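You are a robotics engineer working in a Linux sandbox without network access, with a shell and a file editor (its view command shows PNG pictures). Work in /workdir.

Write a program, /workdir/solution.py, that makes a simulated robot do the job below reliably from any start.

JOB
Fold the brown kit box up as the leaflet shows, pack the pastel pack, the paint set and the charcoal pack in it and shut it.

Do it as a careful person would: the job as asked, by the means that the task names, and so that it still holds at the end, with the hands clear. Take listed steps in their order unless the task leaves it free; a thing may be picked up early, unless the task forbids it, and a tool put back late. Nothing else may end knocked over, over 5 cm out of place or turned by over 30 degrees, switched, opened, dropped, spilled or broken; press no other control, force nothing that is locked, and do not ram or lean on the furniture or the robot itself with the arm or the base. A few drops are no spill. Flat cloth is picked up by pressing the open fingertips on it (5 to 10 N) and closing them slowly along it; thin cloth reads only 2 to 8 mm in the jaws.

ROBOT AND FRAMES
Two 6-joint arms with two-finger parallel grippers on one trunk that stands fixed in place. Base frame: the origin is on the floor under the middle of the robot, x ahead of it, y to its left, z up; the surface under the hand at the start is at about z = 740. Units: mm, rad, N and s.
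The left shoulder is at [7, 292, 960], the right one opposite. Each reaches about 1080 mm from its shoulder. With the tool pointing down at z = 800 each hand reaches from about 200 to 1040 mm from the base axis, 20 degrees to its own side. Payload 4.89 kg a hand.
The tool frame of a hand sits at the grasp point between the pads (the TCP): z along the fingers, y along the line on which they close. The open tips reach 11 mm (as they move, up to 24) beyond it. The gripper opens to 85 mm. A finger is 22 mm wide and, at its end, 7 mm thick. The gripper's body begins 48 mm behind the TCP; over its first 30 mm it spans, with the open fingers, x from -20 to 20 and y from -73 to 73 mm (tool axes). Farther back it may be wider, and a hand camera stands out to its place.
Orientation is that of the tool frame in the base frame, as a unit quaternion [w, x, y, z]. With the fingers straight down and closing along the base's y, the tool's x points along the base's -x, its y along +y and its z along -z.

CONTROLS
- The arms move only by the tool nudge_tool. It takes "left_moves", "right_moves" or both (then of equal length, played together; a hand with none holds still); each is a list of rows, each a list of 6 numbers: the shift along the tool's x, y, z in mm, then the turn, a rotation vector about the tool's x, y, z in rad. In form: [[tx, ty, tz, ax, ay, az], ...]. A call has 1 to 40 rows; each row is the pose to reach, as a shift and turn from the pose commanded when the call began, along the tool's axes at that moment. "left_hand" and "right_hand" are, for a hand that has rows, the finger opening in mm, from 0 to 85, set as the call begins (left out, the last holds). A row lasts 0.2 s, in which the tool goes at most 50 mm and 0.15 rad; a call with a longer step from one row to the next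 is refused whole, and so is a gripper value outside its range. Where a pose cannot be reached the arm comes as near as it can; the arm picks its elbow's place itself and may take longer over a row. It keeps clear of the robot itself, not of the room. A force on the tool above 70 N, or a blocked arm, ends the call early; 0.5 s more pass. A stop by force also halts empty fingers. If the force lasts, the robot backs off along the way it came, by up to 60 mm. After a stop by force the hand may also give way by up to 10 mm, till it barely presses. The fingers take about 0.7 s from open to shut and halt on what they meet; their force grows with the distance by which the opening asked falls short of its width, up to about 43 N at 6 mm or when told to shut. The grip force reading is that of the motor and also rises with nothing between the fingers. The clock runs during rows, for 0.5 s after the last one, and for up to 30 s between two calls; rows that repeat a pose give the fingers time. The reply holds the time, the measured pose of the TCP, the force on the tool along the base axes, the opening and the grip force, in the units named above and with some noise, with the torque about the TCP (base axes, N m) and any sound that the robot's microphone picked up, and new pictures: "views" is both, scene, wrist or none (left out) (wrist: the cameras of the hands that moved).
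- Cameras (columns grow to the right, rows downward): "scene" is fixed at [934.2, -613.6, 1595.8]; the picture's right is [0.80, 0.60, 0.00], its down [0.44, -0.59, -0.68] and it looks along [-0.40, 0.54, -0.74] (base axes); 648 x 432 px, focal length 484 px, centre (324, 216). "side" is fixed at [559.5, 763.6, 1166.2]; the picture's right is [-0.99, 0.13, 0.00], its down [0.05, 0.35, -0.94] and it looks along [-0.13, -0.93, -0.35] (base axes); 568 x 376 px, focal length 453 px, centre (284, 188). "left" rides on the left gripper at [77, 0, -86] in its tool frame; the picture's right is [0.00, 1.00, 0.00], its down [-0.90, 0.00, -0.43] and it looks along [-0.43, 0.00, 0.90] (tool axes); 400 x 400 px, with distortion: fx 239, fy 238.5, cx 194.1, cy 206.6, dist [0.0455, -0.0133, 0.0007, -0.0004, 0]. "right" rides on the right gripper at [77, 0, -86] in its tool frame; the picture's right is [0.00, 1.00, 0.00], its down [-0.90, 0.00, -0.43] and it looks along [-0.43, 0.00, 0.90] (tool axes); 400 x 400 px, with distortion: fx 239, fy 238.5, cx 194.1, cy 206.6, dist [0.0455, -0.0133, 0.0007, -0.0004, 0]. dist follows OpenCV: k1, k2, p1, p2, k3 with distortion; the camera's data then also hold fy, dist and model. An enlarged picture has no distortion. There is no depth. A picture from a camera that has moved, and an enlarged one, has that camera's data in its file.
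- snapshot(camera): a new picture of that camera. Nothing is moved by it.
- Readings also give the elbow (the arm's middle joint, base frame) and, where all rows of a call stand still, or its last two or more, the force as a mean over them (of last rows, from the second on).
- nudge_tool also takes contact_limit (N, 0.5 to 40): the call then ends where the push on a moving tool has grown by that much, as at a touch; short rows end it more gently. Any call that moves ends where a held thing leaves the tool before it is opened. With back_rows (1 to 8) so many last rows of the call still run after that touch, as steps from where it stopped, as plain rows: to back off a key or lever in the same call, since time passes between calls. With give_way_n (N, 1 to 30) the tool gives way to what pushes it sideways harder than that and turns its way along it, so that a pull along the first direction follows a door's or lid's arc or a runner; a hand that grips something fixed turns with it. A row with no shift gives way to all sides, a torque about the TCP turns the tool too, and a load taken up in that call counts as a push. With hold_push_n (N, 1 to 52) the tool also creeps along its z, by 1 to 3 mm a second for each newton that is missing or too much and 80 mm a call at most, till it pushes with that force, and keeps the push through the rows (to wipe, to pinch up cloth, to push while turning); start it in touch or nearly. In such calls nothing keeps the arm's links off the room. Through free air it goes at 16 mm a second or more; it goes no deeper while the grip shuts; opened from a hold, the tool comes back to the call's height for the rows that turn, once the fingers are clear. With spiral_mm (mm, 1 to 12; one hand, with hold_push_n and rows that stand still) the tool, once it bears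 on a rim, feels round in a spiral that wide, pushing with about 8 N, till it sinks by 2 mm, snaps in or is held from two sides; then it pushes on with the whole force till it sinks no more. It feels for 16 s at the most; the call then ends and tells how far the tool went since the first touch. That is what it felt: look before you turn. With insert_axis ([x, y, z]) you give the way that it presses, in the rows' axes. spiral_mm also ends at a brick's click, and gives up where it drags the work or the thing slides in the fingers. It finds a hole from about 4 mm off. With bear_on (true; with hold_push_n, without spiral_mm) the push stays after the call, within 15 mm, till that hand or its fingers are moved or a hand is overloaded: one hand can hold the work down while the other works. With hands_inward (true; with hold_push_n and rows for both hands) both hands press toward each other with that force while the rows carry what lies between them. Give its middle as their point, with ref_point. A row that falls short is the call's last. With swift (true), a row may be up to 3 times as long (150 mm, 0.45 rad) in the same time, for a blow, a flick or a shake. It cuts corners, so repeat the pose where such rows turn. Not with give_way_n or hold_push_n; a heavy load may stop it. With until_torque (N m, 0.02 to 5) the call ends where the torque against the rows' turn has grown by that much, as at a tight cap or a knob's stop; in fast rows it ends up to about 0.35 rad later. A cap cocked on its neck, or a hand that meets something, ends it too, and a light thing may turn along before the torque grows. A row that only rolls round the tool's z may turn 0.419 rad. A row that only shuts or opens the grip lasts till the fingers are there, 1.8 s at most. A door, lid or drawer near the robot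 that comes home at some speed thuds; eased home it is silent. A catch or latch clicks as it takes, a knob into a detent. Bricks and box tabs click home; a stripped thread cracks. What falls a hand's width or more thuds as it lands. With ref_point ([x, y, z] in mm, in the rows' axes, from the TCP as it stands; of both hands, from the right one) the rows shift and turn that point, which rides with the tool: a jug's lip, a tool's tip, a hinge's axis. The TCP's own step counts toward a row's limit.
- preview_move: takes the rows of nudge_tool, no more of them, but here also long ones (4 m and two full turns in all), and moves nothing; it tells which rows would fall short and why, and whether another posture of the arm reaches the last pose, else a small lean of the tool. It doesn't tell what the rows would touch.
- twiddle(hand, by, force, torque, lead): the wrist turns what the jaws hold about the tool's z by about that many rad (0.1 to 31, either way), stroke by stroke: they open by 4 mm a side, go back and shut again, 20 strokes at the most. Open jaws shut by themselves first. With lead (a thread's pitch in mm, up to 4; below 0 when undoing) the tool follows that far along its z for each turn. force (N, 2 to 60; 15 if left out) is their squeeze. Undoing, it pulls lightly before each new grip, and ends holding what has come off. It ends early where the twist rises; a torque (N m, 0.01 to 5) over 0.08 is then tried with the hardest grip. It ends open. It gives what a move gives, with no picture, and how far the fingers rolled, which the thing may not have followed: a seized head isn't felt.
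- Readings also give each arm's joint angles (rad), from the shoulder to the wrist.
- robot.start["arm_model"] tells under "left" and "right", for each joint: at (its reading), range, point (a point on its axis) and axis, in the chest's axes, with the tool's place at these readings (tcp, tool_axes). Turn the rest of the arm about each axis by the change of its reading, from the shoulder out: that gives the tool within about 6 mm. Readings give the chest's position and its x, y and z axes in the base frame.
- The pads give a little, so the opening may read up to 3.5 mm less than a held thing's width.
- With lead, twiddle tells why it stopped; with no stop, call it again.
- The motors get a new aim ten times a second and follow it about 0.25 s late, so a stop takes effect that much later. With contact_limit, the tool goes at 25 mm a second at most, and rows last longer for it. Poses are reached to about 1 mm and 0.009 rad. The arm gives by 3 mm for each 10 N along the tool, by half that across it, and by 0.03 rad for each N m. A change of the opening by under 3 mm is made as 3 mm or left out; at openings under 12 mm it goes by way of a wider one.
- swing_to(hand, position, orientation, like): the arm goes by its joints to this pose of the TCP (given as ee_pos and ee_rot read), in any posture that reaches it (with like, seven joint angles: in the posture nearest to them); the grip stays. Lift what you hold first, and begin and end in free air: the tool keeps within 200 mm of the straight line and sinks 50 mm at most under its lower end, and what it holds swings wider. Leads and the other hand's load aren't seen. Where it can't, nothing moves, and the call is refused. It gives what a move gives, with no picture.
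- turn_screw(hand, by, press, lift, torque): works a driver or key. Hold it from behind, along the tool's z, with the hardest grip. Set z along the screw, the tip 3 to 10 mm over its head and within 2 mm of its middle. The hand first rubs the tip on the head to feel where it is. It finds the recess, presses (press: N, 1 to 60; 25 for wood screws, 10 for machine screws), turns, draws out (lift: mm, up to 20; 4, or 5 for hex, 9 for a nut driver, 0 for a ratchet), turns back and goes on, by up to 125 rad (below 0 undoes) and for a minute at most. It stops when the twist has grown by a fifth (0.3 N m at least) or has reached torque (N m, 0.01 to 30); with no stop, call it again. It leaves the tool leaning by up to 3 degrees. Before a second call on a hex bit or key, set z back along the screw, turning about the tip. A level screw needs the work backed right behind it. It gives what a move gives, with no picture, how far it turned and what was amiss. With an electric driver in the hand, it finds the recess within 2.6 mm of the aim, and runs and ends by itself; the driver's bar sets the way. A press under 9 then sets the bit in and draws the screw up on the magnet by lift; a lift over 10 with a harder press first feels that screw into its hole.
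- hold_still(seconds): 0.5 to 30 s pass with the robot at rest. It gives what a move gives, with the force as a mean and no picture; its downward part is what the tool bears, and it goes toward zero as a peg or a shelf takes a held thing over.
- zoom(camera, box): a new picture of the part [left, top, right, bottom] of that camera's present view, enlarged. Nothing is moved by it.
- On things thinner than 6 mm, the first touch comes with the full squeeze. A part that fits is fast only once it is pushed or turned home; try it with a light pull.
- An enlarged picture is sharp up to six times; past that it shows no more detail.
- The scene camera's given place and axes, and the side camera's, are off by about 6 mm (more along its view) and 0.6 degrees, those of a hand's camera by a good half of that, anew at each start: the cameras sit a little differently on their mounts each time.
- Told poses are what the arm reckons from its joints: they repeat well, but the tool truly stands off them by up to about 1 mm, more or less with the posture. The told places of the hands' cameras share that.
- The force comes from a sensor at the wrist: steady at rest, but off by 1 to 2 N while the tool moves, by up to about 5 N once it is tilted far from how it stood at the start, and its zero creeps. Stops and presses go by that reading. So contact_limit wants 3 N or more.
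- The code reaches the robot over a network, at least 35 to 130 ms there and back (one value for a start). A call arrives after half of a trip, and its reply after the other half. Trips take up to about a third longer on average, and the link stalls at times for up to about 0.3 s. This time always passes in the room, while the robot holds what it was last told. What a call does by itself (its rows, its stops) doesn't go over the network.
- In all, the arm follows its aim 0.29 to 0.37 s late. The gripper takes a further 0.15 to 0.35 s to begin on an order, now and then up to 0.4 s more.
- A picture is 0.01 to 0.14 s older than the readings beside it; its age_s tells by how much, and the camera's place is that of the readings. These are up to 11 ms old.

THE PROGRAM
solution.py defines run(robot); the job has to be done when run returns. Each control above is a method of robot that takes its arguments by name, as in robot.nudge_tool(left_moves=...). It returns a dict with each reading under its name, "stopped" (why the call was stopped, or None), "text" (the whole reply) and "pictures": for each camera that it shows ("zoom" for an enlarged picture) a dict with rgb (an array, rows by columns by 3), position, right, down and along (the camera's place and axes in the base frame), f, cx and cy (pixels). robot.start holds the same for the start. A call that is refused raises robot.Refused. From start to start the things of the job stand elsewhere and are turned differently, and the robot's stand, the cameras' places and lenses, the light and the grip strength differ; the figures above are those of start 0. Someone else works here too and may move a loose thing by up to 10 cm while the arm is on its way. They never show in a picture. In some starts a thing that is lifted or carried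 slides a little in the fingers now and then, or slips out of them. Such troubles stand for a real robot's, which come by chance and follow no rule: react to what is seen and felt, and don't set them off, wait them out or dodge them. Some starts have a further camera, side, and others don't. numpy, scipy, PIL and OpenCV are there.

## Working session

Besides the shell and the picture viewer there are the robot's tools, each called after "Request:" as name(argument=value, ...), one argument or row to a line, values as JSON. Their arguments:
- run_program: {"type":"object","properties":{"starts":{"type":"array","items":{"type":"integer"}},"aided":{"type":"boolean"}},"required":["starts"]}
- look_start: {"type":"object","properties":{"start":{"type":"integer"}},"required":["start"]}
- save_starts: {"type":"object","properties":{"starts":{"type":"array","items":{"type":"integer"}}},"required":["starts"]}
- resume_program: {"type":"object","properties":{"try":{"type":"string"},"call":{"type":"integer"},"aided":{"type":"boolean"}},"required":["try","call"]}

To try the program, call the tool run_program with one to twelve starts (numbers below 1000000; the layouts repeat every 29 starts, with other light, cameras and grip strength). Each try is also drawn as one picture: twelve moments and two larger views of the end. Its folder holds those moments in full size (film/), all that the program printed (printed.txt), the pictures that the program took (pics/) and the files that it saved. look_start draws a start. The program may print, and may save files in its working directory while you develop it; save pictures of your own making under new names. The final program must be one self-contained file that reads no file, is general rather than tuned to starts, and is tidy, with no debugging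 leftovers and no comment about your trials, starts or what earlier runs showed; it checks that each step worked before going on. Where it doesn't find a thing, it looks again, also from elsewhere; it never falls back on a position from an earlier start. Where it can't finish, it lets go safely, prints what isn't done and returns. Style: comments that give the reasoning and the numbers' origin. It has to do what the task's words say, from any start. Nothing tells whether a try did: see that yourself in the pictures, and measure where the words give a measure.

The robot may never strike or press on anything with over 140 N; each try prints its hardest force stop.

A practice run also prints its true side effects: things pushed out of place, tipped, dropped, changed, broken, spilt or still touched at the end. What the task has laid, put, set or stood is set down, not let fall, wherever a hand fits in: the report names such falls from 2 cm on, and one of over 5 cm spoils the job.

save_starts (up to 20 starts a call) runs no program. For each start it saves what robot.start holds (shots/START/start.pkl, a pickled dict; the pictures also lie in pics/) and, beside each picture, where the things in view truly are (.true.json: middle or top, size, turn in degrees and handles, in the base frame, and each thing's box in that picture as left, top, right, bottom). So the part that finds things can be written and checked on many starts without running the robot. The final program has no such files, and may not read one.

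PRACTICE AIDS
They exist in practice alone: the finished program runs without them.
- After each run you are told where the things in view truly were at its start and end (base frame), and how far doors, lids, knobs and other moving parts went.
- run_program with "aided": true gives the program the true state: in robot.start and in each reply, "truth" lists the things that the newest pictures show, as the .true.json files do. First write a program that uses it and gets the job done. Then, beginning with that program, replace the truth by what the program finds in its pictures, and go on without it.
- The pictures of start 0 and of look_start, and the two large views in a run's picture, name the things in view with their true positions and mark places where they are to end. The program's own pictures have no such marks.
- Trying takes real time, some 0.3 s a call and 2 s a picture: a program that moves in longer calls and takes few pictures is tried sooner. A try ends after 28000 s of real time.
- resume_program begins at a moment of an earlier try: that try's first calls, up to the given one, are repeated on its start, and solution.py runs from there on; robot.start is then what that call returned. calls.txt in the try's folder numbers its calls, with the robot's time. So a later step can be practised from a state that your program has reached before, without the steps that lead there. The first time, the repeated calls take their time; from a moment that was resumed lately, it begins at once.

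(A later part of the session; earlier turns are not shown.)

```bash
cd /workdir; cat src/b_vision.py src/c_arm.py
```

```text
# ---------------------------------------------------------------------------------- vision

class View:
    """One picture, with how much each pixel looks like the table, the card and each pack."""

    def __init__(self, camera, data):
        self.camera, self.data = camera, data
        self.told = np.array(data["position"], float), np.array([data[k] for k in ("right", "down", "along")], float)
        self.mount(np.zeros(6))
        rgb = cv2.GaussianBlur(data["rgb"].astype(np.float32), (0, 0), 0.7) + 4
        self.free = np.ones(rgb.shape[:2], np.float32)
        if camera in HANDS:
            self.free[228:] = 0     # the hand's own fingertips begin at row 237
        # Every camera has its own colour cast, so colours count relative to the grey table's.
        self.rgb = rgb / self.table_colour(rgb)
        r, g, b = np.moveaxis(np.log(self.rgb), 2, 0)
        self.light = (r + g + b) / 3
        red, yellow = r - g, g - b
        # Card has about 0.17 of red and 0.26 of yellow. In shade, lit by other card, it is
        # browner still, and so is the table beside it.
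        brown = red + yellow
        card = ramp(brown - 0.12 * ramp(self.light, -0.4, -1.4), 0.12, 0.32) * ramp(red - yellow, 0.25, 0.10)
        # Both effects mark off panels that face different ways.
        self.shade = 1.5 * np.clip(brown, 0, 1) - 0.6 * self.light
        grey = ramp(np.hypot(red, yellow), 0.16, 0.08)
        dark = ramp(self.light, -0.55, -0.85) * ramp(np.hypot(red, yellow), 0.30, 0.18)
        self.table = grey * ramp(self.light, -0.85, -0.55) * self.free
        r, g, b = np.moveaxis(self.rgb, 2, 0)
        # For each thing: a likeness from 0 to 1, and a tone that mixes linearly across its edges.
        self.likeness, self.tone = {}, {}
        for name, likeness, tone in (("box", card, r - b),
                                     ("pastel pack", ramp(-red - yellow, 0.15, 0.45), b - r),
                                     ("paint set", ramp(red - yellow, 0.15, 0.40) * (red > 0.15), r - g),
                                     ("charcoal pack", dark, -g)):
            self.likeness[name], self.tone[name] = (likeness * self.free).astype(np.float32), tone

    def mount(self, error):
        """Correct the told pose by a shift (mm) and a turn (degrees) in the camera's own axes."""
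        place, axes = self.told
        self.place = place + error[:3] @ axes
        self.axes = Rotation.from_rotvec(error[3:], degrees=True).as_matrix() @ axes

    def pixels(self, points):
        d = self.data
        x, y, z = np.moveaxis((points - self.place) @ self.axes.T, -1, 0)
        z = np.maximum(z, 1.0)
        x, y = np.clip(x / z, -1.6, 1.6), np.clip(y / z, -1.6, 1.6)
        k1, k2, p1, p2, k3 = d.get("dist", np.zeros(5))
        r2 = x * x + y * y
        gain = 1 + r2 * (k1 + r2 * (k2 + r2 * k3))
        x, y = (x * gain + 2 * p1 * x * y + p2 * (r2 + 2 * x * x),
                y * gain + 2 * p2 * x * y + p1 * (r2 + 2 * y * y))
        return np.stack([d["cx"] + d["f"] * x, d["cy"] + d.get("fy", d["f"]) * y], -1)

    @staticmethod
    def read(image, pixels):
        """The image at these pixels (a 2-D array of them); zero outside the picture."""
        return cv2.remap(image, pixels.astype(np.float32), None, cv2.INTER_LINEAR, borderValue=0)

    def table_colour(self, rgb):
        """The commonest of the greyer, lighter colours over the part of the table in reach."""
        grid = np.stack(np.meshgrid(np.arange(240, 760, 6.0), np.arange(-480, 400, 6.0), TABLE), -1)[:, :, 0]
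        pixels = self.pixels(grid)
        colours = self.read(rgb, pixels)[self.read(self.free, pixels) > 0.99]
        if len(colours) < 200:
            colours = rgb.reshape(-1, 3)
        colours = colours[colours.sum(1) > 0.55 * np.percentile(colours.sum(1), 85)]
        warmth = np.log(colours[:, 0] / colours[:, 2])
        return np.median(colours[np.abs(warmth - np.percentile(warmth, 25)) < 0.08], axis=0)


class Edges:
    """The edge points of a thing that one view should show, and what lies just beyond them."""

    def __init__(self, thing, state, view, margin=2.0):
        """margin: pixels from an edge at which its two sides are read; 2 is just clear of the blur."""
        self.thing, self.view = thing, view
        rot, shift = thing.frames(state)
        own = thing.owner
        points, along, out = (np.einsum("nij,nj->ni", rot[own], a) for a in (thing.points, thing.along, thing.out))
        points += shift[own]
        across = unit(np.cross(along, points - view.place))
        across *= np.sign(np.sum(across * out, 1))[:, None]
        normals = rot[:, :, 2]
        facing = np.sum(across * normals[own], 1)
        depth = np.linalg.norm(points - view.place, axis=1)
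        aside = across * (depth * margin / view.data["f"] + np.abs(facing) * thing.thickness / 2)[:, None]

        corners = np.einsum("fij,fkj->fki", rot, thing.corners) + shift[:, None] - view.place
        walls = np.cross(corners, np.roll(corners, -1, 1))

        def first_hit(targets):
            rays = unit(targets - view.place)
            sides = np.einsum("fkj,nj->nfk", walls, rays, optimize=True)
            with np.errstate(divide="ignore", invalid="ignore"):
                reach = np.sum(corners[:, 0] * normals, 1) / (rays @ normals.T)
            reach[~((sides.min(2) >= 0) | (sides.max(2) <= 0)) | ~(reach > 0)] = np.inf
            return reach.argmin(1), reach.min(1)

        (inside, near), (beyond, far) = first_hit(points - aside), first_hit(points + aside)
        outline = np.isinf(far)
        bent = np.abs(np.sum(normals[own] * normals[beyond], 1)) < cos(25)
        keep = (inside == own) & np.isfinite(near) & (outline | (far > depth - 4) & (bent | (far > depth + 8)))
        sides = view.pixels(np.stack([points - aside, points + aside], 1))
        keep &= (view.read(view.free, sides) > 0.99).all(1)
        self.owner, self.outline = own[keep], outline[keep]
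        # Of the card's two faces, the one that stands out farther makes the outline.
        face = (outline * np.sign(facing) * thing.thickness / 2)[:, None]
        self.flat = (thing.points + face * UP)[keep]
        self.sides, self.at = sides[keep], view.pixels((points + face * normals[own])[keep])
        # Points that crowd together in the picture share one vote.
        spacing = thing.SPACING * view.data["f"] / depth[keep]
        self.share = 1 / np.maximum(1 - cdist(self.at, self.at) / spacing, 0).sum(0)

    def evidence(self):
        """For each point, from -1 to 1, whether the picture has this edge there."""
        if not len(self.owner):
            return np.zeros(0)
        view = self.view
        mine, table, shade = (view.read(image, self.sides).T for image in
                              (view.likeness[self.thing.name], view.table, view.shade))
        # Something that is neither table nor the thing may hide it, and counts for nothing.
        against_table = mine[0] * (1 - mine[1]) - 0.5 * (table[0] + mine[1])
        step = ramp(np.abs(shade[0] - shade[1]), 0.04, 0.3)
        within = 0.7 * (step - 0.3) * mine[0] * mine[1] - 0.5 * (table[0] + table[1])
        return self.share * np.where(self.outline, against_table, within)

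    def locate(self, span):
        """Search span pixels to either side of each point for its edge, to a fraction of a pixel."""
        view, name = self.view, self.thing.name
        self.weight = np.zeros(len(self.owner))
        self.found = self.at
        self.normal = unit(self.sides[:, 1] - self.sides[:, 0])
        if not len(self.owner):
            return self
        steps = np.arange(-span - 2, span + 2.1, 0.5)
        line = self.found[:, None] + steps[:, None] * self.normal[:, None]
        tone, shade, mine, free = (view.read(image, line) for image in
                                   (view.tone[name], view.shade, view.likeness[name], view.free))
        slope = np.where(self.outline[:, None], tone[:, 2:-6] - tone[:, 6:-2], np.abs(shade[:, 2:-6] - shade[:, 6:-2]))
        fits = mine[:, :-8] * np.where(self.outline[:, None], 1 - mine[:, 8:], mine[:, 8:]) * (free[:, 8:] > 0.99)
        k = np.clip((slope * (fits > 0.4)).argmax(1), 1, slope.shape[1] - 2)
        rows = np.arange(len(k))
        before, peak, after = (slope[rows, k + i] for i in (-1, 0, 1))
        offset = steps[k + 4] + 0.25 * np.clip((after - before) / np.maximum(2 * peak - before - after, 1e-6), -2, 2)
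        self.found = self.found + offset[:, None] * self.normal
        good = (fits[rows, k] > 0.4) & (peak >= np.maximum(before, after)) & (self.outline | (peak > 0.08))
        # An edge within the outline is doubled by the card's cut face, so it is trusted less.
        self.weight = good * np.where(self.outline, 1.0, 0.5) * np.sqrt(self.share)
        return self

    def misfit(self, frames):
        rot, shift = frames
        points = np.einsum("nij,nj->ni", rot[self.owner], self.flat) + shift[self.owner]
        return self.weight * np.sum((self.view.pixels(points) - self.found) * self.normal, 1)


POSE = ["x", "y", "yaw"]


def agreement(thing, views):
    """The mean evidence for the thing's outline: about 0.8 where it fits, below 0 where not."""
    edges = [Edges(thing, thing.state, view) for view in views]
    return float(sum(e.evidence()[e.outline].sum() for e in edges) / (sum(e.share[e.outline].sum() for e in edges) + 10))


def scan(thing, views, guesses, margin=2.0):
    """Adopt the one of these sets of hinge angles for which the pictures hold the most evidence."""
    def score(guess):
        return sum(Edges(thing, {**thing.state, **guess}, view, margin).evidence().sum() for view in views)
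    thing.state.update(max(guesses, key=score))


def refine(thing, views, free, mounts=None, spans=(5, 3, 2)):
    """Fit the free parts of the state to the edges; with mounts, fit the cameras' errors too."""
    cameras = sorted({view.camera for view in views}) if mounts is not None else []
    # The cameras' errors are told to be about 3.5 mm and 0.35 degrees; the rest is loosely held.
    spread = np.r_[[5.0] * len(free), np.tile([3.0] * 3 + [0.35] * 3, len(cameras))]
    values = np.concatenate([[thing[k] for k in free]] + [mounts[c] for c in cameras])
    prior = np.r_[values[:len(free)], np.zeros(6 * len(cameras))]

    def assume(values):
        thing.state.update(zip(free, map(float, values)))
        for camera, error in zip(cameras, values[len(free):].reshape(-1, 6)):
            mounts[camera] = error.copy()
            for view in views:
                if view.camera == camera:
                    view.mount(error)

    def misfits(values):
        assume(values)
        frames = thing.frames(thing.state)
        return np.concatenate([e.misfit(frames) for e in edges] + [(values - prior) / spread])

    for span in spans:
        edges = [Edges(thing, thing.state, view).locate(span) for view in views]
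        values = least_squares(misfits, values, loss="soft_l1", f_scale=0.4, x_scale=spread, max_nfev=12).x
        assume(values)


def search(thing, views, middle, reach, yaws):
    """Put the thing where, within reach of middle, its silhouette fits the pictures best.

    Each picture is laid on the level of the thing's first panel and the silhouette is slid
    over it: the thing's colour should fill it, and be missing from a rim around it.
    """
    cell = 4.0 if thing.name == "box" else 3.0
    level = TABLE + thing.level
    size = np.linalg.norm(thing.to_own(thing.outlines())[..., :2], axis=-1).max()
    half, moves = int(1.25 * size / cell) + 8, int(reach / cell)
    axis = np.arange(-half - moves, half + moves + 1) * cell
    grid = np.stack(np.meshgrid(middle[0] + axis, middle[1] + axis, level), -1)[:, :, 0]
    maps = []
    for view in views:
        pixels = view.pixels(grid)
        mine = cv2.morphologyEx(view.read(view.likeness[thing.name], pixels), cv2.MORPH_CLOSE, np.ones((5, 5)))
        maps.append(mine - 0.5 * (1 - mine) * view.read(view.free, pixels))
    best = -np.inf
    for yaw in yaws:
        outlines = thing.outlines({**thing.state, "x": middle[0], "y": middle[1], "yaw": yaw})
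        total = 0
        for view, seen in zip(views, maps):
            rays = outlines - view.place
            shadow = view.place + rays * (level - view.place[2]) / np.minimum(rays[..., 2:], -1.0)
            shape = np.zeros((2 * half + 1,) * 2, np.uint8)
            for outline in shadow:
                cv2.fillConvexPoly(shape, np.int32(16 * ((outline[:, :2] - middle) / cell + half)), 1, shift=4)
            rim = cv2.dilate(shape, np.ones((11, 11))) - cv2.dilate(shape, np.ones((3, 3)))
            template = shape / max(shape.sum(), 1) - 0.7 * rim / max(rim.sum(), 1)
            total = total + cv2.matchTemplate(seen, template.astype(np.float32), cv2.TM_CCORR)
        _, score, _, (col, row) = cv2.minMaxLoc(total)
        if score > best:
            best, pose = score, (middle[0] + (col - moves) * cell, middle[1] + (row - moves) * cell, yaw)
    thing.state.update(zip(POSE, map(float, pose)))
    return best


# ------------------------------------------------------------------------------------ arms

DOWN = np.diag([-1.0, 1.0, -1.0])       # fingers straight down, camera toward the robot
CAMERA = np.array([77.0, 0.0, -86.0])   # the hand camera's place in the tool frame
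FINGER = 11.0                           # half a finger's width


def tip_length(gap):
    """How far the fingertips reach beyond the TCP: they swing on links 57 mm long."""
    return np.sqrt(57.0 ** 2 - (gap / 2 - 6) ** 2) - 33.1


def attitude(facing, lean=(0, 0)):
    """The tool with its camera on the heading facing, and the wrist leaning by the level vector lean."""
    tilt = Rotation.from_rotvec(np.cross(UP, [*lean[:2], 0.0]), degrees=True).as_matrix()
    return tilt @ turn(UP, facing - 180) @ DOWN


def facing_and_lean(rot):
    """The inverse of attitude."""
    wrist = -rot[:, 2]
    lean = unit(wrist[:2]) * np.degrees(np.arccos(np.clip(wrist[2], -1, 1)))
    upright = (attitude(180, lean) @ DOWN).T @ rot
    return np.degrees(np.arctan2(upright[1, 0], upright[0, 0])), lean


def turn_between(a, b):
    return Rotation.from_matrix(a.T @ b).as_rotvec()


class Arm:
    """One arm, moved by poses (position, rotation matrix) of its TCP in the base frame."""

    def __init__(self, robot, name):
        self.robot, self.name, self.reply = robot, name, robot.start
        self.aim = self.pose        # rows count from the commanded pose, so it is kept track of

    @property
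    def pose(self):
        w, x, y, z = self.reply[f"{self.name}_ee_rot"]
        return np.array(self.reply[f"{self.name}_ee_pos"], float), Rotation.from_quat([x, y, z, w]).as_matrix()

    @property
    def force(self):
        return np.array(self.reply[f"{self.name}_wrist_force"], float)

    @property
    def gap(self):
        return self.reply[f"{self.name}_finger_gap"]

    def rows(self, poses):
        place, rot = self.aim
        return [np.r_[(p - place) @ rot, turn_between(rot, r)].tolist() for p, r in poses]

    def move(self, poses, step=40.0, gap=None, touch=None, spin=0.14, **options):
        """Go through the poses, by at most step mm and spin rad a row. True if it ended at a touch."""
        path = []
        for (p0, r0), (p1, r1) in zip([self.aim] + poses, poses):
            twist = turn_between(r0, r1)
            n = int(max(np.linalg.norm(p1 - p0) / step, np.linalg.norm(twist) / spin) + 0.999) or 1
            path += [(p0 + (p1 - p0) * k / n, r0 @ Rotation.from_rotvec(twist * k / n).as_matrix())
                     for k in range(1, n + 1)]
        if touch is not None:
            options["contact_limit"] = touch
        if gap is not None:
            options[f"{self.name}_hand"] = float(gap)
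        for first in range(0, len(path), 40):
            part = path[first:first + 40]
            self.reply = self.robot.nudge_tool(**{f"{self.name}_moves": self.rows(part)}, **options)
            why = self.reply["stopped"]
            self.aim = self.pose if why else part[-1]
            if why and touch is not None and "as much as was asked" in why:
                return True
            if why and "left the tool" not in why:
                raise Setback(f"the {self.name} arm was stopped")
            if why:
                return False
        return False

    def feel(self, poses, step=5.0, limit=5.0, **options):
        """A move through what should be free air."""
        if self.move(poses, step, touch=limit, **options):
            raise Setback(f"the {self.name} hand met something")

    def grip(self, gap):
        self.move([self.aim] * 3, gap=gap)

    def wait(self, seconds):
        self.reply = self.robot.hold_still(seconds=seconds)

    def lift(self, height):
        """Rise straight up till the fingertips are at this height over the table."""
        place, rot = self.aim
        rise = TABLE + height + tip_length(0) - place[2]
        if rise > 1:
            self.move([(place + rise * UP, rot)], 25)
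            self.aim = self.pose

    def travel(self, ways, height, gap=None):
        """Go, at this height or above, to the first pose of the first way that the arm can follow.

        The wrist rolls only 175 degrees to either side, and the arm has to stay clear of the
        robot, so each way is previewed with the roll going round the short way, then the long.
        Returns the index of the way taken.
        """
        self.lift(height)
        start, rot = self.aim
        facing, lean = facing_and_lean(rot)
        for index, way in enumerate(ways):
            goal, goal_rot = way[0]
            goal_facing, goal_lean = facing_and_lean(goal_rot)
            over = np.r_[goal[:2], max(goal[2], TABLE + height + tip_length(0))]
            short = wrap(goal_facing - facing)
            for roll in (short, short - np.copysign(360, short)):
                route = [(start + (over - start) * t, attitude(facing + roll * t, lean + (goal_lean - lean) * t))
                         for t in np.linspace(0, 1, 3 + int(abs(roll) / 45))[1:]]
                preview = self.robot.preview_move(**{f"{self.name}_moves": self.rows(route + way)})
                if "fall short" not in preview["text"]:
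                    # The repeated rows let the arm, which follows 0.3 s late, catch up at the corner.
                    self.move(route + route[-1:] + [way[0]] * 2, gap=gap)
                    self.aim = self.pose
                    if np.linalg.norm(self.aim[0] - goal) > 12:
                        raise Setback(f"the {self.name} arm fell short")
                    return index
        raise Setback(f"the {self.name} arm cannot get there")
```

```bash
cd /workdir; sed -n 1,420p src/d_job.py
```

```text
# --------------------------------------------------------------------------------- the job

def patch(middle, angle, length, width):
    """The corners of a level rectangle."""
    return np.array([np.asarray(middle)[:2] + (a * length * heading(angle) + b * width * heading(angle + 90))[:2] / 2
                     for a, b in ((1, 1), (-1, 1), (-1, -1), (1, -1))])


def clearance(a, b):
    """The widest gap between two convex outlines, seen from above; below 0 where they overlap."""
    a, b = a[:, :2], b[:, :2]
    sides = np.vstack([a - np.roll(a, 1, 0), b - np.roll(b, 1, 0)])
    sides = sides[np.linalg.norm(sides, axis=1) > 1e-3]
    normals = unit(sides[:, ::-1] * [1, -1]).T
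    return np.maximum((a @ normals).min(0) - (b @ normals).max(0), (b @ normals).min(0) - (a @ normals).max(0)).max()


def angles(hinge, low, high, step=3):
    return [{hinge: float(a)} for a in np.arange(low, high + 0.1, step)]


def roll_angles(total):
    """How a bend divides between the two creases of the 5 mm wall top: the outer one gives first."""
    top = float(np.interp(total, [0, 100, 180], [0, 10, 88]))
    return {"top": top, "inner": total - top}


class Job:
    TRIES = 6

    def __init__(self, robot):
        self.robot = robot
        self.arms = {hand: Arm(robot, hand) for hand in HANDS}
        self.mounts = {hand: np.zeros(6) for hand in HANDS}
        self.box = Thing("box", box_panels(), CARD / 2, CARD)
        self.packs = [Pack("pastel pack", 95, 48, 18), Pack("paint set", 80, 52, 17), Pack("charcoal pack", 100, 32, 16)]
        self.loose = list(self.packs)   # those not yet in the box
        self.overviews = []             # pictures of the table around the blank
        self.height = 125.0             # of the fingertips in transit: the front wall unrolled stands 110
        self.holder = None              # (hand, spot) while a fingertip holds the card down
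        self.parked = set()
        self.carrying = None            # (hand, pack)
        self.peaks = {}                 # how far each crease was last bent

    # ---- places

    def pose(self, point, facing, lean=(0, 0), x=0.0, y=0.0, gap=0.0):
        """The TCP's pose that puts the point (x, y) of the fingertips' plane at a point of the box frame."""
        rot = turn(UP, self.box["yaw"]) @ attitude(facing, lean)
        return self.box.to_base(point) - rot @ [x, y, tip_length(gap)], rot

    def tip(self, hand, x=0.0):
        place, rot = self.arms[hand].pose
        return self.box.to_own(place + rot @ [x, 0, tip_length(0)])

    def travel(self, hand, ways, gap=None, height=None):
        self.parked.discard(hand)
        if self.holder and self.holder[0] == hand:
            self.holder = None
        return self.arms[hand].travel(ways, height or self.height, gap)

    def park(self, hand):
        """Stand the hand off on its own side, clear of the other arm's work."""
        if hand not in self.parked:
            s = SIGN[hand]
            place = np.array([430, self.box["y"] + 330 * s, TABLE + 280])
            self.travel(hand, [[(place + [dx, 0, 0], attitude(90 * s + 30 * s))] for dx in (0, 60)])
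            self.parked.add(hand)

    @property
    def front_hand(self):
        """The arms must not cross, so each end of the box goes to the arm toward which it is turned."""
        return "right" if sin(self.box["yaw"]) > 0 else "left"

    # ---- looking

    def picture(self, hand):
        view = View(hand, self.robot.snapshot(camera=hand)["pictures"][hand])
        view.mount(self.mounts[hand])
        return view

    def look(self, hand, target, distance=250, tilt=25, azimuth=None):
        """A picture of a point of the box frame, from that far, that tilted and (by default) the hand's side."""
        def eye_pose(azimuth):
            # The middle of what the fingers leave free lies 7.5 degrees off the tool's axis.
            rot = turn(UP, self.box["yaw"]) @ attitude(azimuth, (tilt - 7.5) * heading(azimuth))
            eye = self.box.to_base(target + distance * (sin(tilt) * heading(azimuth) + cos(tilt) * UP))
            return eye - rot @ CAMERA, rot
        azimuth = 90 * SIGN[hand] if azimuth is None else azimuth
        self.travel(hand, [[eye_pose(azimuth + d)] for d in (0, 20, -20, 45, -45)])
        return self.picture(hand)

    def sweep_table(self):
        """Pictures of all the table in reach, from high above."""
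        views = []
        for hand, s in SIGN.items():
            for x, y in ((380, 60), (560, 60), (560, 280), (380, 280)):
                self.travel(hand, [[(np.array([x, y * s, TABLE + 360.0]), attitude(f))] for f in (180, 120 * s)])
                views.append(self.picture(hand))
            self.park(hand)
        return views

    def survey(self):
        """Find the blank, and use its known outline to find how each camera sits on its hand."""
        box = self.box
        views = [View(name, data) for name, data in self.robot.start["pictures"].items()]
        for _ in range(3):
            search(box, views, (480, 0), 300, np.arange(-180, 180, 5.0))
            views = []
            for hand, s in SIGN.items():
                self.park(OTHER[hand])
                # Opposite headings part the camera's offset from the blank's place, and unlike
                # distances part its offset from its turn.
                for target, distance, tilt, azimuth in (((0, 260 * s, 0), 450, 8, 90 * s), ((55, 0, 0), 330, 20, 90 * s),
                                                        ((0, 60 * s, 0), 240, 25, 90 * s), ((0, 0, 0), 300, 8, 180),
                                                        ((55, 0, 0), 330, 10, -90 * s)):
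                    views.append(self.look(hand, target, distance, tilt, azimuth))
            self.park("right")
            search(box, views, (box["x"], box["y"]), 130, box["yaw"] + np.arange(-30, 31, 2.0))
            refine(box, views, POSE, spans=(10, 6))
            refine(box, views, POSE, self.mounts)
            if min(agreement(box, [view]) for i, view in enumerate(views) if i % 5) > 0.6:
                break
            self.mounts = {hand: np.zeros(6) for hand in HANDS}
            views = self.sweep_table()
        else:
            raise Unfinished("the kit box was not found")
        self.overviews = views
        for pack in self.packs:
            if not self.spot_pack(pack, views, (box["x"], box["y"]), 450):
                self.find_pack(pack)

    def read_box(self, views, scans=(), free=(), margin=2.0):
        """Fit the box to new pictures: try each list of guesses in scans, then fit the free hinges."""
        box, before = self.box, dict(self.box.state)
        for moved in (False, True):
            if moved:       # someone may have shifted it by up to 100 mm
                box.state.update(before)
                for reach, turns in ((130, np.arange(-45, 46, 5.0)), (30, np.arange(-6, 7, 2.0))):
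                    search(box, views, (box["x"], box["y"]), reach, box["yaw"] + turns)
            refine(box, views, POSE, spans=(8, 4) if moved else (5,))
            for guesses in scans:
                scan(box, views, guesses, margin)
            refine(box, views, POSE + list(free), spans=(2 + margin, 3, 2))
            if agreement(box, views) > 0.6:
                break
        else:
            box.state.update(before)
            raise Setback("the box is not as expected")
        for pack in self.loose:
            self.spot_pack(pack, views)
        if self.holder and np.linalg.norm(self.tip(self.holder[0])[:2] - self.holder[1]) > 12:
            raise Setback("the box is not under the holding finger as planned")

    def spot_pack(self, pack, views, middle=None, reach=130):
        """Update a pack's pose if these pictures show it, at its last place or within reach of middle."""
        before = dict(pack.state)
        for moved in (True,) if middle else (False, True):
            if moved:
                pack.state.update(before)
                search(pack, views, middle or (pack["x"], pack["y"]), reach, np.arange(0, 180, 10.0))
            refine(pack, views, POSE, spans=(8, 4, 2))
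            if agreement(pack, views) > 0.45:
                return True
        pack.state.update(before)
        return False

    def find_pack(self, pack):
        """Look for a pack from near, from other sides (it may shine), and then all over the table."""
        for _ in range(2):
            for distance, tilt, aside in ((260, 8, 0), (300, 25, 45), (420, 8, -30)):
                if pack["x"]:
                    place = self.box.to_own([pack["x"], pack["y"], TABLE])
                    hand = "left" if place[1] > 0 else "right"
                    self.park(OTHER[hand])
                    if self.spot_pack(pack, [self.look(hand, place, distance, tilt, (90 + aside) * SIGN[hand])]):
                        return hand
            self.spot_pack(pack, self.sweep_table(), (480, 0), 520)
        raise Unfinished(f"the {pack.name} was not found")

    # ---- trying and trying again

    def achieve(self, what, look, done, act, hold=None):
        """Look, and act till done() holds."""
        for attempt in range(self.TRIES + 1):
            try:
                if hold:
                    self.hold(*hold)
                look()
                if done():
                    return
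                if attempt < self.TRIES:
                    act()
            except Setback as setback:
                print(f"{what}: {setback}")
                self.recover()
        raise Unfinished(what)

    def recover(self):
        """Take the hands off the work and find the box again, from both sides."""
        for _ in range(2):
            try:
                self.hands_off()
                views = []
                for hand, s in SIGN.items():
                    views.append(self.look(hand, (30, 40 * s, 30), 400, 20))
                    self.park(hand)
                return self.read_box(views)
            except Setback:
                pass

    def hands_off(self):
        if self.carrying:
            self.put_aside(*self.carrying)
        # The holder leaves last, so that the other hand cannot take the card along.
        for hand in sorted(HANDS, key=lambda hand: bool(self.holder) and self.holder[0] == hand):
            arm = self.arms[hand]
            if 1.5 < arm.gap < 12:
                arm.grip(arm.gap + 20)
            self.park(hand)

    # ---- folding

    def hold(self, hand, spot, lean, push=25):
        """Hold the card down with a closed fingertip, the wrist leaning out of the other's way."""
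        if self.holder == (hand, spot):
            return
        self.park(OTHER[hand])
        arm = self.arms[hand]
        above, near = (self.pose((*spot, z), 90 * SIGN[hand], lean) for z in (70, 10))
        self.travel(hand, [[above, near]], gap=0)
        arm.feel([near])
        arm.move([near] * 8, hold_push_n=push, bear_on=True, insert_axis=(-UP @ near[1]).tolist())
        arm.aim = arm.pose[0] - 0.3 * push * UP, near[1]        # the arm gives 0.3 mm for each newton
        self.holder = hand, spot
        if arm.force[2] < push / 2:
            raise Setback("the finger does not bear on the card")

    def fold(self, hand, crease, out, length, start, peak, dwell, facing=None, radius=38):
        """Fold a panel that leaves the point crease on the heading out from the angle start to peak.

        A finger cannot get under a flat panel. It stands on the table, pushes against the cut
        edge and rises: the rubber (friction about 1.2) takes the edge along. From 40 degrees on
        it slides down the panel's back to the given radius and pushes it over.
        """
        arm, outward, facing = self.arms[hand], heading(out), out if facing is None else facing
        x = -FINGER if facing == out else FINGER
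        crease = np.array([*crease, 0.0])
        floor, bite, twist = 0.0, 2.0, 0

        def tip(distance, z):
            # Leaning 2 degrees inward puts the edge of the tip that meets the card lowest.
            return self.pose(crease + distance * outward + z * UP, facing + twist, -2 * outward, x)

        def arc(a, off=0.0, low=0.0):
            if a <= 90:
                push = np.interp(a, [35, 55], [bite, -CARD / 2])
                return tip(length * cos(a) - push + off, floor - low + length * sin(a) - (length - radius) * ramp(a, 40, 90))
            z = radius * sin(a) + CARD / 2 * (1 - cos(a)) + 1.2 * ramp(a, 150, 180)
            return tip(radius * cos(a) + CARD / 2 * sin(a), floor + z)

        start = 0.0 if start < 4 else min(start, 90)
        if start < 40:
            self.make_room([self.box.to_base(np.c_[patch(crease + (length + 18) * outward, out, 26, 26), [0] * 4])])
        ways, twists = [], (0, 6, -6, 12, -12)      # a slight twist gets the wrist off its roll limit
        for twist in twists:
            ways.append([tip(length * cos(start) + 8, length * sin(start) + 25)] + [arc(a) for a in (start, 90, peak)])
        twist = twists[self.travel(hand, ways, gap=0)]
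        if start >= 40:
            arm.feel([arc(start, 8)])
        else:
            edge, level = length * cos(start), length * sin(start) - 3
            arm.feel([tip(edge + 6, max(level, 5))] * 3)
            idle = arm.force
            if not start:
                touched = arm.move([tip(edge + 6, -6)], 2, touch=4)
                floor = self.tip(hand, x)[2]
                if not touched or abs(floor) > 3:
                    raise Setback("the finger did not land on the table")
                level = floor - 0.6
            arm.move([tip(edge + 6, level), tip(edge + 4, level)] + [tip(edge - bite, level)] * 3, 2)
            # 6 N on the edge is twice what lifting takes; the table's friction comes on top.
            while bite < 7.5:
                force = arm.force - idle
                if force @ turn(UP, self.box["yaw"]) @ outward > 6 + max(force[2], 0):
                    break
                bite += 0.8
                arm.move([tip(edge - bite, level)] * 3)
            if not start:       # squashing the tip on the table seats the edge higher on the rubber
                arm.move([tip(edge - bite, floor - z) for z in (3, 6, 6, 3, 0)])
        low = 3 * bool(start)
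        arm.move([arc(a, low=low * ramp(a, 90, 60)) for a in np.arange(start, min(peak, 60), 3)]
                 + [arc(a) for a in np.arange(max(start, 60), peak, 5)] + [arc(peak)] * 2)
        arm.wait(dwell)
        arm.move([arc(a) for a in np.arange(peak, 0.55 * peak - 15, -8)] + [arc(min(0.55 * peak - 15, 90), 6)])

    def unfold(self, hand, crease, out, length, start, goal):
        """Push a panel that was folded too far back from the inside; half of that push stays."""
        arm, outward, z = self.arms[hand], heading(out), 0.55 * length
        least = start - 2 * (start - goal) - 3

        def tip(distance, z):
            return self.pose(np.array([*crease, z]) + distance * outward, out, x=FINGER)

        inside = min(length * cos(start), 0) - 7
        end = z / np.tan(np.radians(least)) if least < 90 else length * cos(least)
        self.travel(hand, [[tip(inside, length + 15), tip(end, z)]], gap=0)
        arm.feel([tip(inside, z)])
        arm.move([tip(end - CARD / 2, z)], 3)
        arm.wait(5)
        arm.move([tip(inside, z)], 4)

    def next_peak(self, hinge, first, goal):
        """A crease keeps about 0.6 of any further bend. One that stayed low had slipped off the finger."""
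        now = self.box[hinge]
        if hinge not in self.peaks:
            self.peaks[hinge] = first
        elif now > goal - 25:
            self.peaks[hinge] = min(self.peaks[hinge] + (goal - now) / 0.6, 178)
        return self.peaks[hinge]

    def set_panel(self, hand, hinge, crease, length, window, first, dwell, look, hold, **how):
        """Fold a panel till it rests within a window of angles."""
        out, goal = self.box.panels[hinge][2], np.mean(window)

        def act():
            if self.box[hinge] > goal:
                self.unfold(hand, crease, out, length, self.box[hinge], goal)
            else:
                self.fold(hand, crease, out, length, self.box[hinge], self.next_peak(hinge, first, goal), dwell, **how)
            self.box.state[hinge] = goal

        self.achieve(f"folding the {hinge}", look, lambda: window[0] <= self.box[hinge] <= window[1], act, hold)

    def look_at(self, hand, target, *hinges, free=()):
        """A look for achieve that measures these hinges, each anywhere from flat to 150 degrees."""
        return lambda: self.read_box([self.look(hand, target)], [angles(h, 0, 150) for h in hinges], hinges + free)

    def side_hold(self, hand):
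        return OTHER[hand], (0, -35 * SIGN[hand]), (0, -22 * SIGN[hand])

    def raise_side(self, hand):
        """Just short of upright: past 90 degrees the ears would dig into the floor as they swing."""
        s, side = SIGN[hand], f"{hand} side"
        self.set_panel(hand, side, (0, SIDE_V * s), SIDE_LEN, (78, 88), 144, 15,
                       self.look_at(hand, (0, 65 * s, 25), side), self.side_hold(hand))

    def turn_ears(self, hand):
        s, side = SIGN[hand], f"{hand} side"
        ears = {-1: f"{hand} front ear", 1: f"{hand} back ear"}
        for e, ear in ears.items():
            self.achieve(f"folding the {ear}", self.look_at(hand, (0, 65 * s, 25), ear, free=(side,)),
                         lambda: self.box[ear] > 76, lambda: self.turn_ear(hand, e, ear), self.side_hold(hand))
        if self.box[side] < 85:
            self.square_side(hand)

    def turn_ear(self, hand, e, ear):
        """Sweep an ear round, low down, where pushing it hardly bends the side that it hangs on."""
        arm, s = self.arms[hand], SIGN[hand]
        corners = np.array([(a * FINGER, b * y, -z) for y, z in ((6, 0), (13, 6)) for a in (1, -1) for b in (1, -1)])

        def sweep(a, off=0.0, up=0.0):
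            along, behind = np.array([e * cos(a), -s * sin(a), 0]), np.array([e * sin(a), s * cos(a), 0])
            facing = 90 * s - e * s * np.interp(a, [0, 45, 135, 180], [0, 40, -40, 0])
            # The wrist leans away from the ear, so that only the tip touches it.
            lean = np.interp(a, [0, 90, 180], [14, 10, 14]) * behind[0], 13 * behind[1]
            tips = corners @ attitude(facing, lean).T
            # The ear's lower edge rises as it passes the middle, since the side leans outward.
            z = 5 + up + np.interp(a, [0, 60, 100, 135, 160], [0, 7, 8, 2, 0]) - tips[:, 2].min()
            point = [e * EAR_U, s * 87, z] + 44 * along + (CARD / 2 + off - (tips @ behind).min()) * behind
            return self.pose(point, facing, lean)

        start, peak = max(self.box[ear] - 10, 0), self.next_peak(ear, 146, 86)
        self.travel(hand, [[sweep(start, 16, 55), sweep(start, 16), sweep(45), sweep(135), sweep(peak)]], gap=0)
        arm.feel([sweep(start, 16)])
        self.box.state[ear] = 86.0
        arm.feel([sweep(a) for a in np.linspace(start, peak, 26)], 40, 10)
        arm.wait(6)
        arm.move([sweep(a) for a in np.arange(peak, 59, -8)])

    def square_side(self, hand):
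        """Turning the ears lets the side sag; pushed upright, it keeps half of the way."""
        arm, s = self.arms[hand], SIGN[hand]
        above, beside, upright = (self.pose((0, v * s, z), 90 * s, (0, 8 * s), -FINGER)
                                  for v, z in ((104, 70), (104, 32), (SIDE_V + 0.3, 32)))
        self.travel(hand, [[above, beside, upright]], gap=0)
        arm.move([beside, beside, upright], 4, touch=4)
        arm.wait(5)
        arm.move([beside], 5)
        self.box.state[f"{hand} side"] = (self.box[f"{hand} side"] + 90) / 2

    def close_front(self):
        """Front wall up, inner wall rolled over the ears, tabs clicked into the floor."""
        box, hand = self.box, self.front_hand
        hold = OTHER[hand], (25, 0), (25, 0), 28

        def look():
            views = [self.look(hand, (-85, 45 * SIGN[hand], 25))]
            coarse = [{"front": f, **roll_angles(t)} for f in range(0, 95, 6) for t in range(0, 181, 10)]
            self.read_box(views, [coarse], ("front", "inner"), 3.5)

        def rolled():
            return box["top"] + box["inner"]

        def act():
            if box["front"] > 30 and rolled() > 70:
                self.roll_in(hand)
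            elif rolled() > 70:
                # The creased inner wall makes a blunt edge, by which the front wall is lifted.
                self.fold(hand, (FRONT_U, 0), 180, 58.4, box["front"], 84, 8, facing=0, radius=54)
                box.state["front"] = 42.0
            else:
                # The inner wall is creased while it lies flat: in the air there is nothing to bend it against.
                self.fold(hand, (INNER_U + 0.9, 0), 180, WALL, rolled(), 178, 4, facing=0)
                box.state.update(roll_angles(100))

        self.achieve("locking the front wall", look, lambda: box["front"] > 84 and rolled() > 160, act, hold)

    def roll_in(self, hand):
        """One finger stands the front wall up, the other rolls the inner wall down behind it."""
```

```bash
cd /workdir; sed -n '421,$p' src/d_job.py; cat src/e_run.py
```

```text
        box, arm, s = self.box, self.arms[hand], SIGN[hand]

        def jaws(u, z, gap, lean):
            """The outer finger's tip at (u, z), the wrist leaning toward the robot."""
            return self.pose((u, 45 * s, z), 90 * s, (-lean, s * lean / 5), y=-s * gap / 2, gap=gap)

        def behind_wall(a, off=0.0, up=0.0):
            """The outer finger 7 mm over the corner of the wall at angle a."""
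            u, _, z = [FRONT_U, 0, CARD / 2] + 55 * rising(180 - a) - (2 + off) * rising(25) + (up - 7) * rising(115)
            return jaws(u, z, 76, 25)

        start, face = min(box["front"], 75), FRONT_U - 1.8
        self.travel(hand, [[behind_wall(start, 9, 45), behind_wall(start, 9), jaws(face, 20, 6, 0)]], gap=76)
        arm.feel([behind_wall(start, 9)])
        arm.feel([behind_wall(a) for a in np.linspace(start, 81, 8)], 4, 10)
        # The wall must not pass upright, or it would push the ears under the inner wall. So the
        # outer finger stays in place: the hand shifts first and closes after, step by step.
        for gap in (64, 54, 44, 36):
            arm.move([jaws(face - 2.5, 46, gap, 25)], 4)
            arm.grip(gap)
        arm.feel([jaws(face, 44, 36, 12), jaws(face, 42, 36, 0)], 4, 14, spin=0.04)
        # The inner finger keeps to a circle of about 34 mm around the wall's top.
        for gap, z in ((30, 34), (24, 27), (18, 23), (12, 21), (6, 20)):
            arm.feel([jaws(face, z, gap, 0)], 3, 15)
            arm.grip(gap)
        self.click_tabs(OTHER[hand])
        arm.grip(20)
        box.state.update(front=90.0, **roll_angles(180))
        self.arms[OTHER[hand]].lift(self.height)
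        arm.lift(self.height)
        self.park(OTHER[hand])

    def click_tabs(self, hand):
        """Press on the wall's top, over a tab, till both click (at about 30 N; the robot stops at 70)."""
        arm, s = self.arms[hand], SIGN[hand]

        def over(z):
            return self.pose((FRONT_U + 2.2, 45 * s, z), 90 * s, (0, 10 * s))

        self.travel(hand, [[over(75), over(45)]], gap=0, height=90)
        arm.feel([over(66)])
        for z in range(58, 36, -2):
            arm.move([over(z)] * 2)
            if "click" in arm.reply["text"] or arm.force[2] > 50:
                break

    # ---- the lid

    def pinch_front(self, hand):
        """Take hold of the locked front wall, which is 6.3 mm thick."""
        arm, s = self.arms[hand], SIGN[hand]
        place, rot = self.pose((FRONT_U + 2.4, 35 * s, 24), 90 * s, (0, 25 * s))
        self.park(OTHER[hand])
        self.travel(hand, [[(place - 50 * rot[:, 2], rot), (place, rot)]], gap=30)
        arm.feel([(place, rot)])
        arm.grip(2)
        if not 4 < arm.gap < 9:
            raise Setback("the front wall is not between the fingers")

    def let_go(self, hand, gap):
        arm = self.arms[hand]
        arm.grip(gap)
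        place, rot = arm.aim
        arm.move([(place - 50 * rot[:, 2], rot)], 15)

    def draw_back(self):
        """Draw the box 40 mm into the room that the front wall left, to make way for a hand at the flap."""
        box, hand = self.box, self.front_hand
        goal = box.to_base((-40, 0, 0))

        def to_go():
            return float(np.clip(-box.to_own(goal)[0], 0, 40))

        def act():
            shift = -to_go() * heading(box["yaw"])
            self.make_room(list(box.outlines() + shift))
            self.pinch_front(hand)
            place, rot = self.arms[hand].aim
            self.arms[hand].feel([(place + shift, rot)], 5, 8)
            box.state.update(x=box["x"] + shift[0], y=box["y"] + shift[1])
            self.let_go(hand, 30)

        self.park(OTHER[hand])
        self.achieve("drawing the box back", self.look_at(hand, (40, 50 * SIGN[hand], 25)), lambda: to_go() < 10, act)

    def crease_lid(self):
        """Flap and wings are creased while the lid still lies on the table, which backs it."""
        hand = OTHER[self.front_hand]
        s = SIGN[hand]
        # The flap has to stay well short of square: its springing out is what holds the lid shut.
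        self.set_panel(hand, "flap", (FLAP_U, 0), FLAP_LEN, (50, 85), 115, 2, self.look_at(hand, (200, 50 * s, 15), "flap"),
                       (OTHER[hand], (142, 0), (0, -35 * s)), facing=180, radius=34)
        # Wings short of square would land on the side walls; past 103 degrees, on the packs.
        for hand in (hand, OTHER[hand]):
            s, wing = SIGN[hand], f"{hand} wing"
            self.set_panel(hand, wing, (185, WING_V * s), WING_LEN, (92, 101), 165, 6,
                           self.look_at(hand, (170, 65 * s, 20), wing, free=("flap",)),
                           (OTHER[hand], (180, -35 * s), (0, -22 * s)), radius=34)

    def lid_corner(self, back, lid, v):
        """The flap's crease, with the back wall and the lid at these angles."""
        return [BACK_U, v, CARD / 2] + WALL * rising(back) + LID_LEN * rising(back + lid)

    def look_at_lid(self):
        views = []
        for hand, s in SIGN.items():
            self.park(OTHER[hand])
            views.append(self.look(hand, (50, 40 * s, 50), 370, 28))
        self.park("right")
        coarse = [{"back": b, "lid": a} for b in range(0, 95, 6) for a in range(0, 97, 6) if a < b + 25]
        self.read_box(views, [coarse, angles("flap", 0, 110, 5)], ("back", "lid", "flap"), 5.0)

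    def raise_lid(self):
        """Pull the lid up by its flap till the back wall is upright; it settles at about 40 degrees."""
        hand = OTHER[self.front_hand]
        box, arm, s = self.box, self.arms[hand], SIGN[hand]

        def by_flap(back, lid):
            lean = np.clip(back + lid - 30, 0, 35)
            return self.pose(self.lid_corner(back, lid, 35 * s) + 22 * rising(90 + lean), 90 * s, (-lean, 0))

        def swing(low, high):
            # With the lid 20 degrees ahead, pulling on it turns the back wall and does not just stretch the two.
            return [by_flap(b, np.interp(b, [0, 15], [8, 20])) for b in np.linspace(low, high, 16)]

        def act():
            self.pinch_front(OTHER[hand])
            place, rot = by_flap(box["back"], box["lid"])
            self.travel(hand, [[(place - 50 * rot[:, 2], rot), (place, rot), by_flap(88, 20)]], gap=70)
            arm.feel([(place, rot)])
            arm.grip(0)
            if not 0.8 < arm.gap < 4:
                raise Setback("the flap is not between the fingers")
            self.height = 245.0         # lid and flap upright stand 221
            arm.move(swing(box["back"], 88), 8)
            arm.wait(15)
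            arm.move(swing(88, 35), 10)
            self.let_go(hand, 60)
            self.let_go(OTHER[hand], 30)
            box.state.update(back=39.0, lid=11.0, flap=48.0)
            self.hands_off()

        self.hands_off()
        self.achieve("raising the lid", self.look_at_lid, lambda: box["back"] > 25, act)

    def shut(self):
        box = self.box
        self.achieve("shutting the lid", self.look_at_lid,
                     lambda: box["back"] > 80 and box["back"] + box["lid"] > 174, self.tuck_lid)

    def tuck_lid(self):
        """One hand brings the lid over and guides the flap in; the other is a stop behind the back wall."""
        box, hand = self.box, self.front_hand
        arm, stop, s = self.arms[hand], self.arms[OTHER[hand]], SIGN[hand]
        v, aside = 10 * s, 12 * s
        hinge = np.array([BACK_U, v, WALL + CARD / 2])

        def behind_lid(back, lid, off=0.0, below=20.0):
            point = self.lid_corner(back, lid, v) - below * rising(max(back + lid, 90)) + [CARD / 2 + off, 0, 0]
            return self.pose(point, 180, (0, aside), FINGER)

        def on_flap(angle, radius, lean):
            return self.pose(hinge + radius * rising(angle), 180, (lean, aside), -FINGER)

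        def on_lid(z):
            return self.pose((-44, v, z), 180, (0, aside / 2), -FINGER)

        def backstop(u, z, facing):
            lean = (25, -30 * s)
            corner = attitude(facing, lean) @ [-FINGER, 0, 0]
            return self.pose(np.array([u, 0, z]) - corner, facing, lean)

        # Pushed at its top, the lid brings the back wall up with far less force than slides the box.
        path = [(box["back"], box["lid"])]
        path += [(b, a) for b, a in ((63, 14), (77, 16), (86, 22), (90, 28)) if b + a > sum(path[0]) + 5]
        self.travel(hand, [[behind_lid(*path[0], 35, -50), behind_lid(*path[0], 35), on_flap(178, 117, -10)]], gap=0)
        arm.feel([behind_lid(*path[0], 35)], 8)
        arm.feel([behind_lid(*p) for p in path], 8, 10)
        box.state.update(back=path[-1][0], lid=path[-1][1])

        facings = [-f * s for f in (15, 25, 35, 5)]
        ways = [[backstop(150, 110, f), backstop(110, 42, f), backstop(BACK_U + 2, 40, f)] for f in facings]
        way = ways[self.travel(stop.name, ways, gap=0, height=150)]
        stop.feel(way[1:], 5, 6)

        # Over the corner onto the flap, which is then bent inward while it is drawn down. The last
        # radius keeps the finger, and the flap's tip with it, 7 mm inside the front wall.
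        arm.feel([behind_lid(*path[-1], 0, -4)], 6, 12)
        arm.feel([on_flap(*p) for p in ((125, 141, 22), (140, 134, 5), (152, 124, -5), (162, 118, -10),
                                        (170, 117, -10), (178, 117.5, -10))], 6, 14)
        place, rot = arm.aim
        away = heading(box["yaw"] + 180)
        arm.move([(place + 15 * away + 3 * UP, rot), (place + 20 * away + 70 * UP, rot), on_lid(125)], 12)
        arm.move([on_lid(RIM - 5)], 3, touch=18)
        arm.wait(20)
        place, rot = stop.aim
        stop.move([(place - 40 * away + 15 * UP, rot)], 8)
        arm.move([on_lid(100)], 5)
        box.state.update(back=90.0, lid=90.0, flap=90.0)
        self.hands_off()

    # ---- the packs

    def make_room(self, outlines):
        """Put aside each pack that lies on the card or within these outlines."""
        def in_the_way(pack):
            return min(clearance(pack.outlines()[0], o) for o in outlines + list(self.box.outlines())) < 4

        if any(map(in_the_way, self.loose)):
            self.hands_off()
            for pack in filter(in_the_way, self.loose):
                self.put_aside(self.pick_up(pack), pack)
            raise Setback("a pack had to be moved aside")

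    def pick_up(self, pack):
        """Grip a pack across its width, by its upper 10 mm, and lift it over the walls' height."""
        box, hand = self.box, self.find_pack(pack)
        arm, opening, closed = self.arms[hand], pack.width + 18, pack.width - 2.5
        neighbours = [other for other in self.loose if other is not pack]

        def grasp(flip, along, up=0.0):
            point = box.to_own(pack.to_base((along, 0, pack.height + CARD / 2 - 10 + up)))
            return self.pose(point, pack["yaw"] + flip - box["yaw"], gap=closed)

        def room(along):
            # Each finger is 13 mm thick, 6 mm above its tip.
            fingers = patch(pack.to_base((along, 0, 0)), pack["yaw"], 2 * FINGER, opening + 26)
            return min([clearance(fingers, other.outlines()[0]) for other in neighbours] + [3])

        along = max((0, 12, -12, 24, -24), key=room)
        lid = box.to_base((150, 0, 0))      # the camera stands out 100 mm: keep it away from the lid
        flips = sorted((0, 180), key=lambda f: heading(pack["yaw"] + f) @ (lid - pack.to_base((0, 0, 0))))
        flip = flips[self.travel(hand, [[grasp(f, along, 70), grasp(f, along)] for f in flips], opening, 125)]
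        before = pack.to_base((40, 0, 0))
        self.spot_pack(pack, [self.picture(hand)])
        if np.linalg.norm(pack.to_base((40, 0, 0)) - before) > 6:
            raise Setback(f"the {pack.name} has been moved")
        arm.feel([grasp(flip, along, 25), grasp(flip, along)], 5, 4)
        arm.grip(closed)        # 2.5 mm under its width gives 10 to 20 N, enough for 100 g
        if not closed + 0.7 < arm.gap < pack.width + 3:
            arm.grip(opening)
            raise Setback(f"the {pack.name} is not between the fingers")
        self.carrying = hand, pack
        self.grasp_offset = along * (1 if flip == 0 else -1)
        arm.lift(85)
        self.check_grip(hand, pack)
        return hand

    def check_grip(self, hand, pack):
        if self.arms[hand].gap < pack.width - 1.8:
            self.carrying = None
            place = self.arms[hand].pose[0]
            pack.state.update(x=place[0], y=place[1])
            raise Setback(f"the {pack.name} slipped out of the fingers")

    def over(self, pack, u, v, z, facing=180):
        """The carrying hand's pose that has the pack's middle at (u, v) and its underside at z."""
        return self.pose((u, v, z + pack.height - 10), facing, x=-self.grasp_offset, gap=pack.width - 2.5)

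    def set_down(self, hand, pack, u, v, z, facing=180):
        """Lower the pack till it touches or is at z, and let it go."""
        arm = self.arms[hand]
        arm.move([self.over(pack, u, v, z, facing)], 2, touch=3)
        arm.move([arm.pose] * 3, gap=pack.width + 3)
        self.carrying = None
        place = self.box.to_base((u, v, 0))
        pack.state.update(x=place[0], y=place[1], yaw=self.box["yaw"] + facing)
        arm.lift(85)

    def put_aside(self, hand, pack):
        """Lay the pack on the nearest piece of bare table that no folding needs."""
        box, arm = self.box, self.arms[hand]
        here = box.to_own(arm.pose[0])

        def is_free(u, v):
            middle = box.to_base((u, v, 0))
            outline = patch(middle, box["yaw"], pack.length + 20, pack.width + 20)
            grid = box.to_base([[(u + a, v + b, 0) for a in np.linspace(-60, 60, 9)] for b in np.linspace(-40, 40, 7)])
            bare = np.max([view.read(view.table + view.likeness[pack.name], view.pixels(grid))
                           for view in self.overviews], axis=0)
            return bare.min() > 0.5 and all(clearance(outline, other.outlines()[0]) > 25
                                            for other in self.loose if other is not pack)

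        # A finger folding a side or a wing reaches out to v = 172.
        spots = [(u, v * SIGN[hand]) for u in range(-60, 121, 20) for v in range(215, 376, 20)]
        spots.sort(key=lambda spot: (not is_free(*spot), np.linalg.norm(here[:2] - spot)))
        ways = [(u, v, f) for u, v in spots[:3] for f in (180, 0)]
        u, v, facing = ways[self.travel(hand, [[self.over(pack, *w[:2], z, w[2]) for z in (30, 0)] for w in ways], height=85)]
        self.check_grip(hand, pack)
        arm.feel([self.over(pack, u, v, 6, facing)])
        self.set_down(hand, pack, u, v, -4, facing)

    def stow(self, pack, v, z):
        """Put a pack in the box, lengthwise from front to back, its middle at v."""
        box = self.box

        def place():
            return box.to_own(pack.outlines()[0])

        def look():
            hand = "left" if box.to_own([pack["x"], pack["y"], TABLE])[1] > 0 else "right"
            self.park(OTHER[hand])
            views = [self.look(hand, (0, 20 * SIGN[hand], 20), 340, 10)]
            self.read_box(views, free=("back", "lid"))

        def done():
            u, v, _ = place().T
            return u.min() > -56 and u.max() < 62 and np.abs(v).max() < 75

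        def act():
            hand = self.pick_up(pack)
            arm, s = self.arms[hand], SIGN[hand]
            u0, v0, _ = box.to_own(arm.pose[0])
            # Round the front of the lid, not over it: a low carry makes for a short fall.
            if abs(v0) > SIDE_V:
                if u0 > 20 and abs(v0) < 190:
                    arm.move([(box.to_base((u0, 190 * s, arm.aim[0][2] - TABLE)), arm.aim[1])], 20)
                self.travel(hand, [[self.over(pack, 2, 190 * s, 76)]], height=85)
            self.travel(hand, [[self.over(pack, 2, 0.85 * v, h) for h in (70, z)]], height=85)
            self.check_grip(hand, pack)
            arm.feel([self.over(pack, 2, 0.85 * v, 24)], 4, 4)
            arm.move([self.over(pack, 2, v, 22)], 3)
            self.set_down(hand, pack, 2, v, z)

        self.achieve(f"packing the {pack.name}", look, done, act)
        self.loose.remove(pack)

    def pack_all(self):
        """Side by side, 132 mm of packs in the 170 mm floor, clear of where the wings come down.

        The hand does not fit any lower than 8 mm over the floor: the fingers flare out 38 mm above
        their tips, against the side walls, and the last gap is too narrow for them.
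        """
        pastel, paint, charcoal = self.packs
        self.stow(pastel, 69 - pastel.width / 2, CARD + 8)
        self.stow(paint, -69 + paint.width / 2, CARD + 8)
        inner = [self.box.to_own(p.outlines()[0])[:, 1] for p in (pastel, paint)]
        self.stow(charcoal, (inner[0].min() + inner[1].max()) / 2, CARD + 8)

    def work(self):
        self.survey()
        for hand in HANDS:
            self.raise_side(hand)
        for hand in reversed(HANDS):
            self.turn_ears(hand)
        self.close_front()
        self.draw_back()
        self.crease_lid()
        self.raise_lid()
        self.pack_all()
        self.shut()
        self.hands_off()


def run(robot):
    job = Job(robot)
    try:
        job.work()
        print("The box is folded, packed and shut.")
    except (Unfinished, Setback, robot.Refused) as trouble:
        print(f"Not finished: {trouble}.")
        try:
            job.hands_off()
        except (Setback, robot.Refused):
            pass
```

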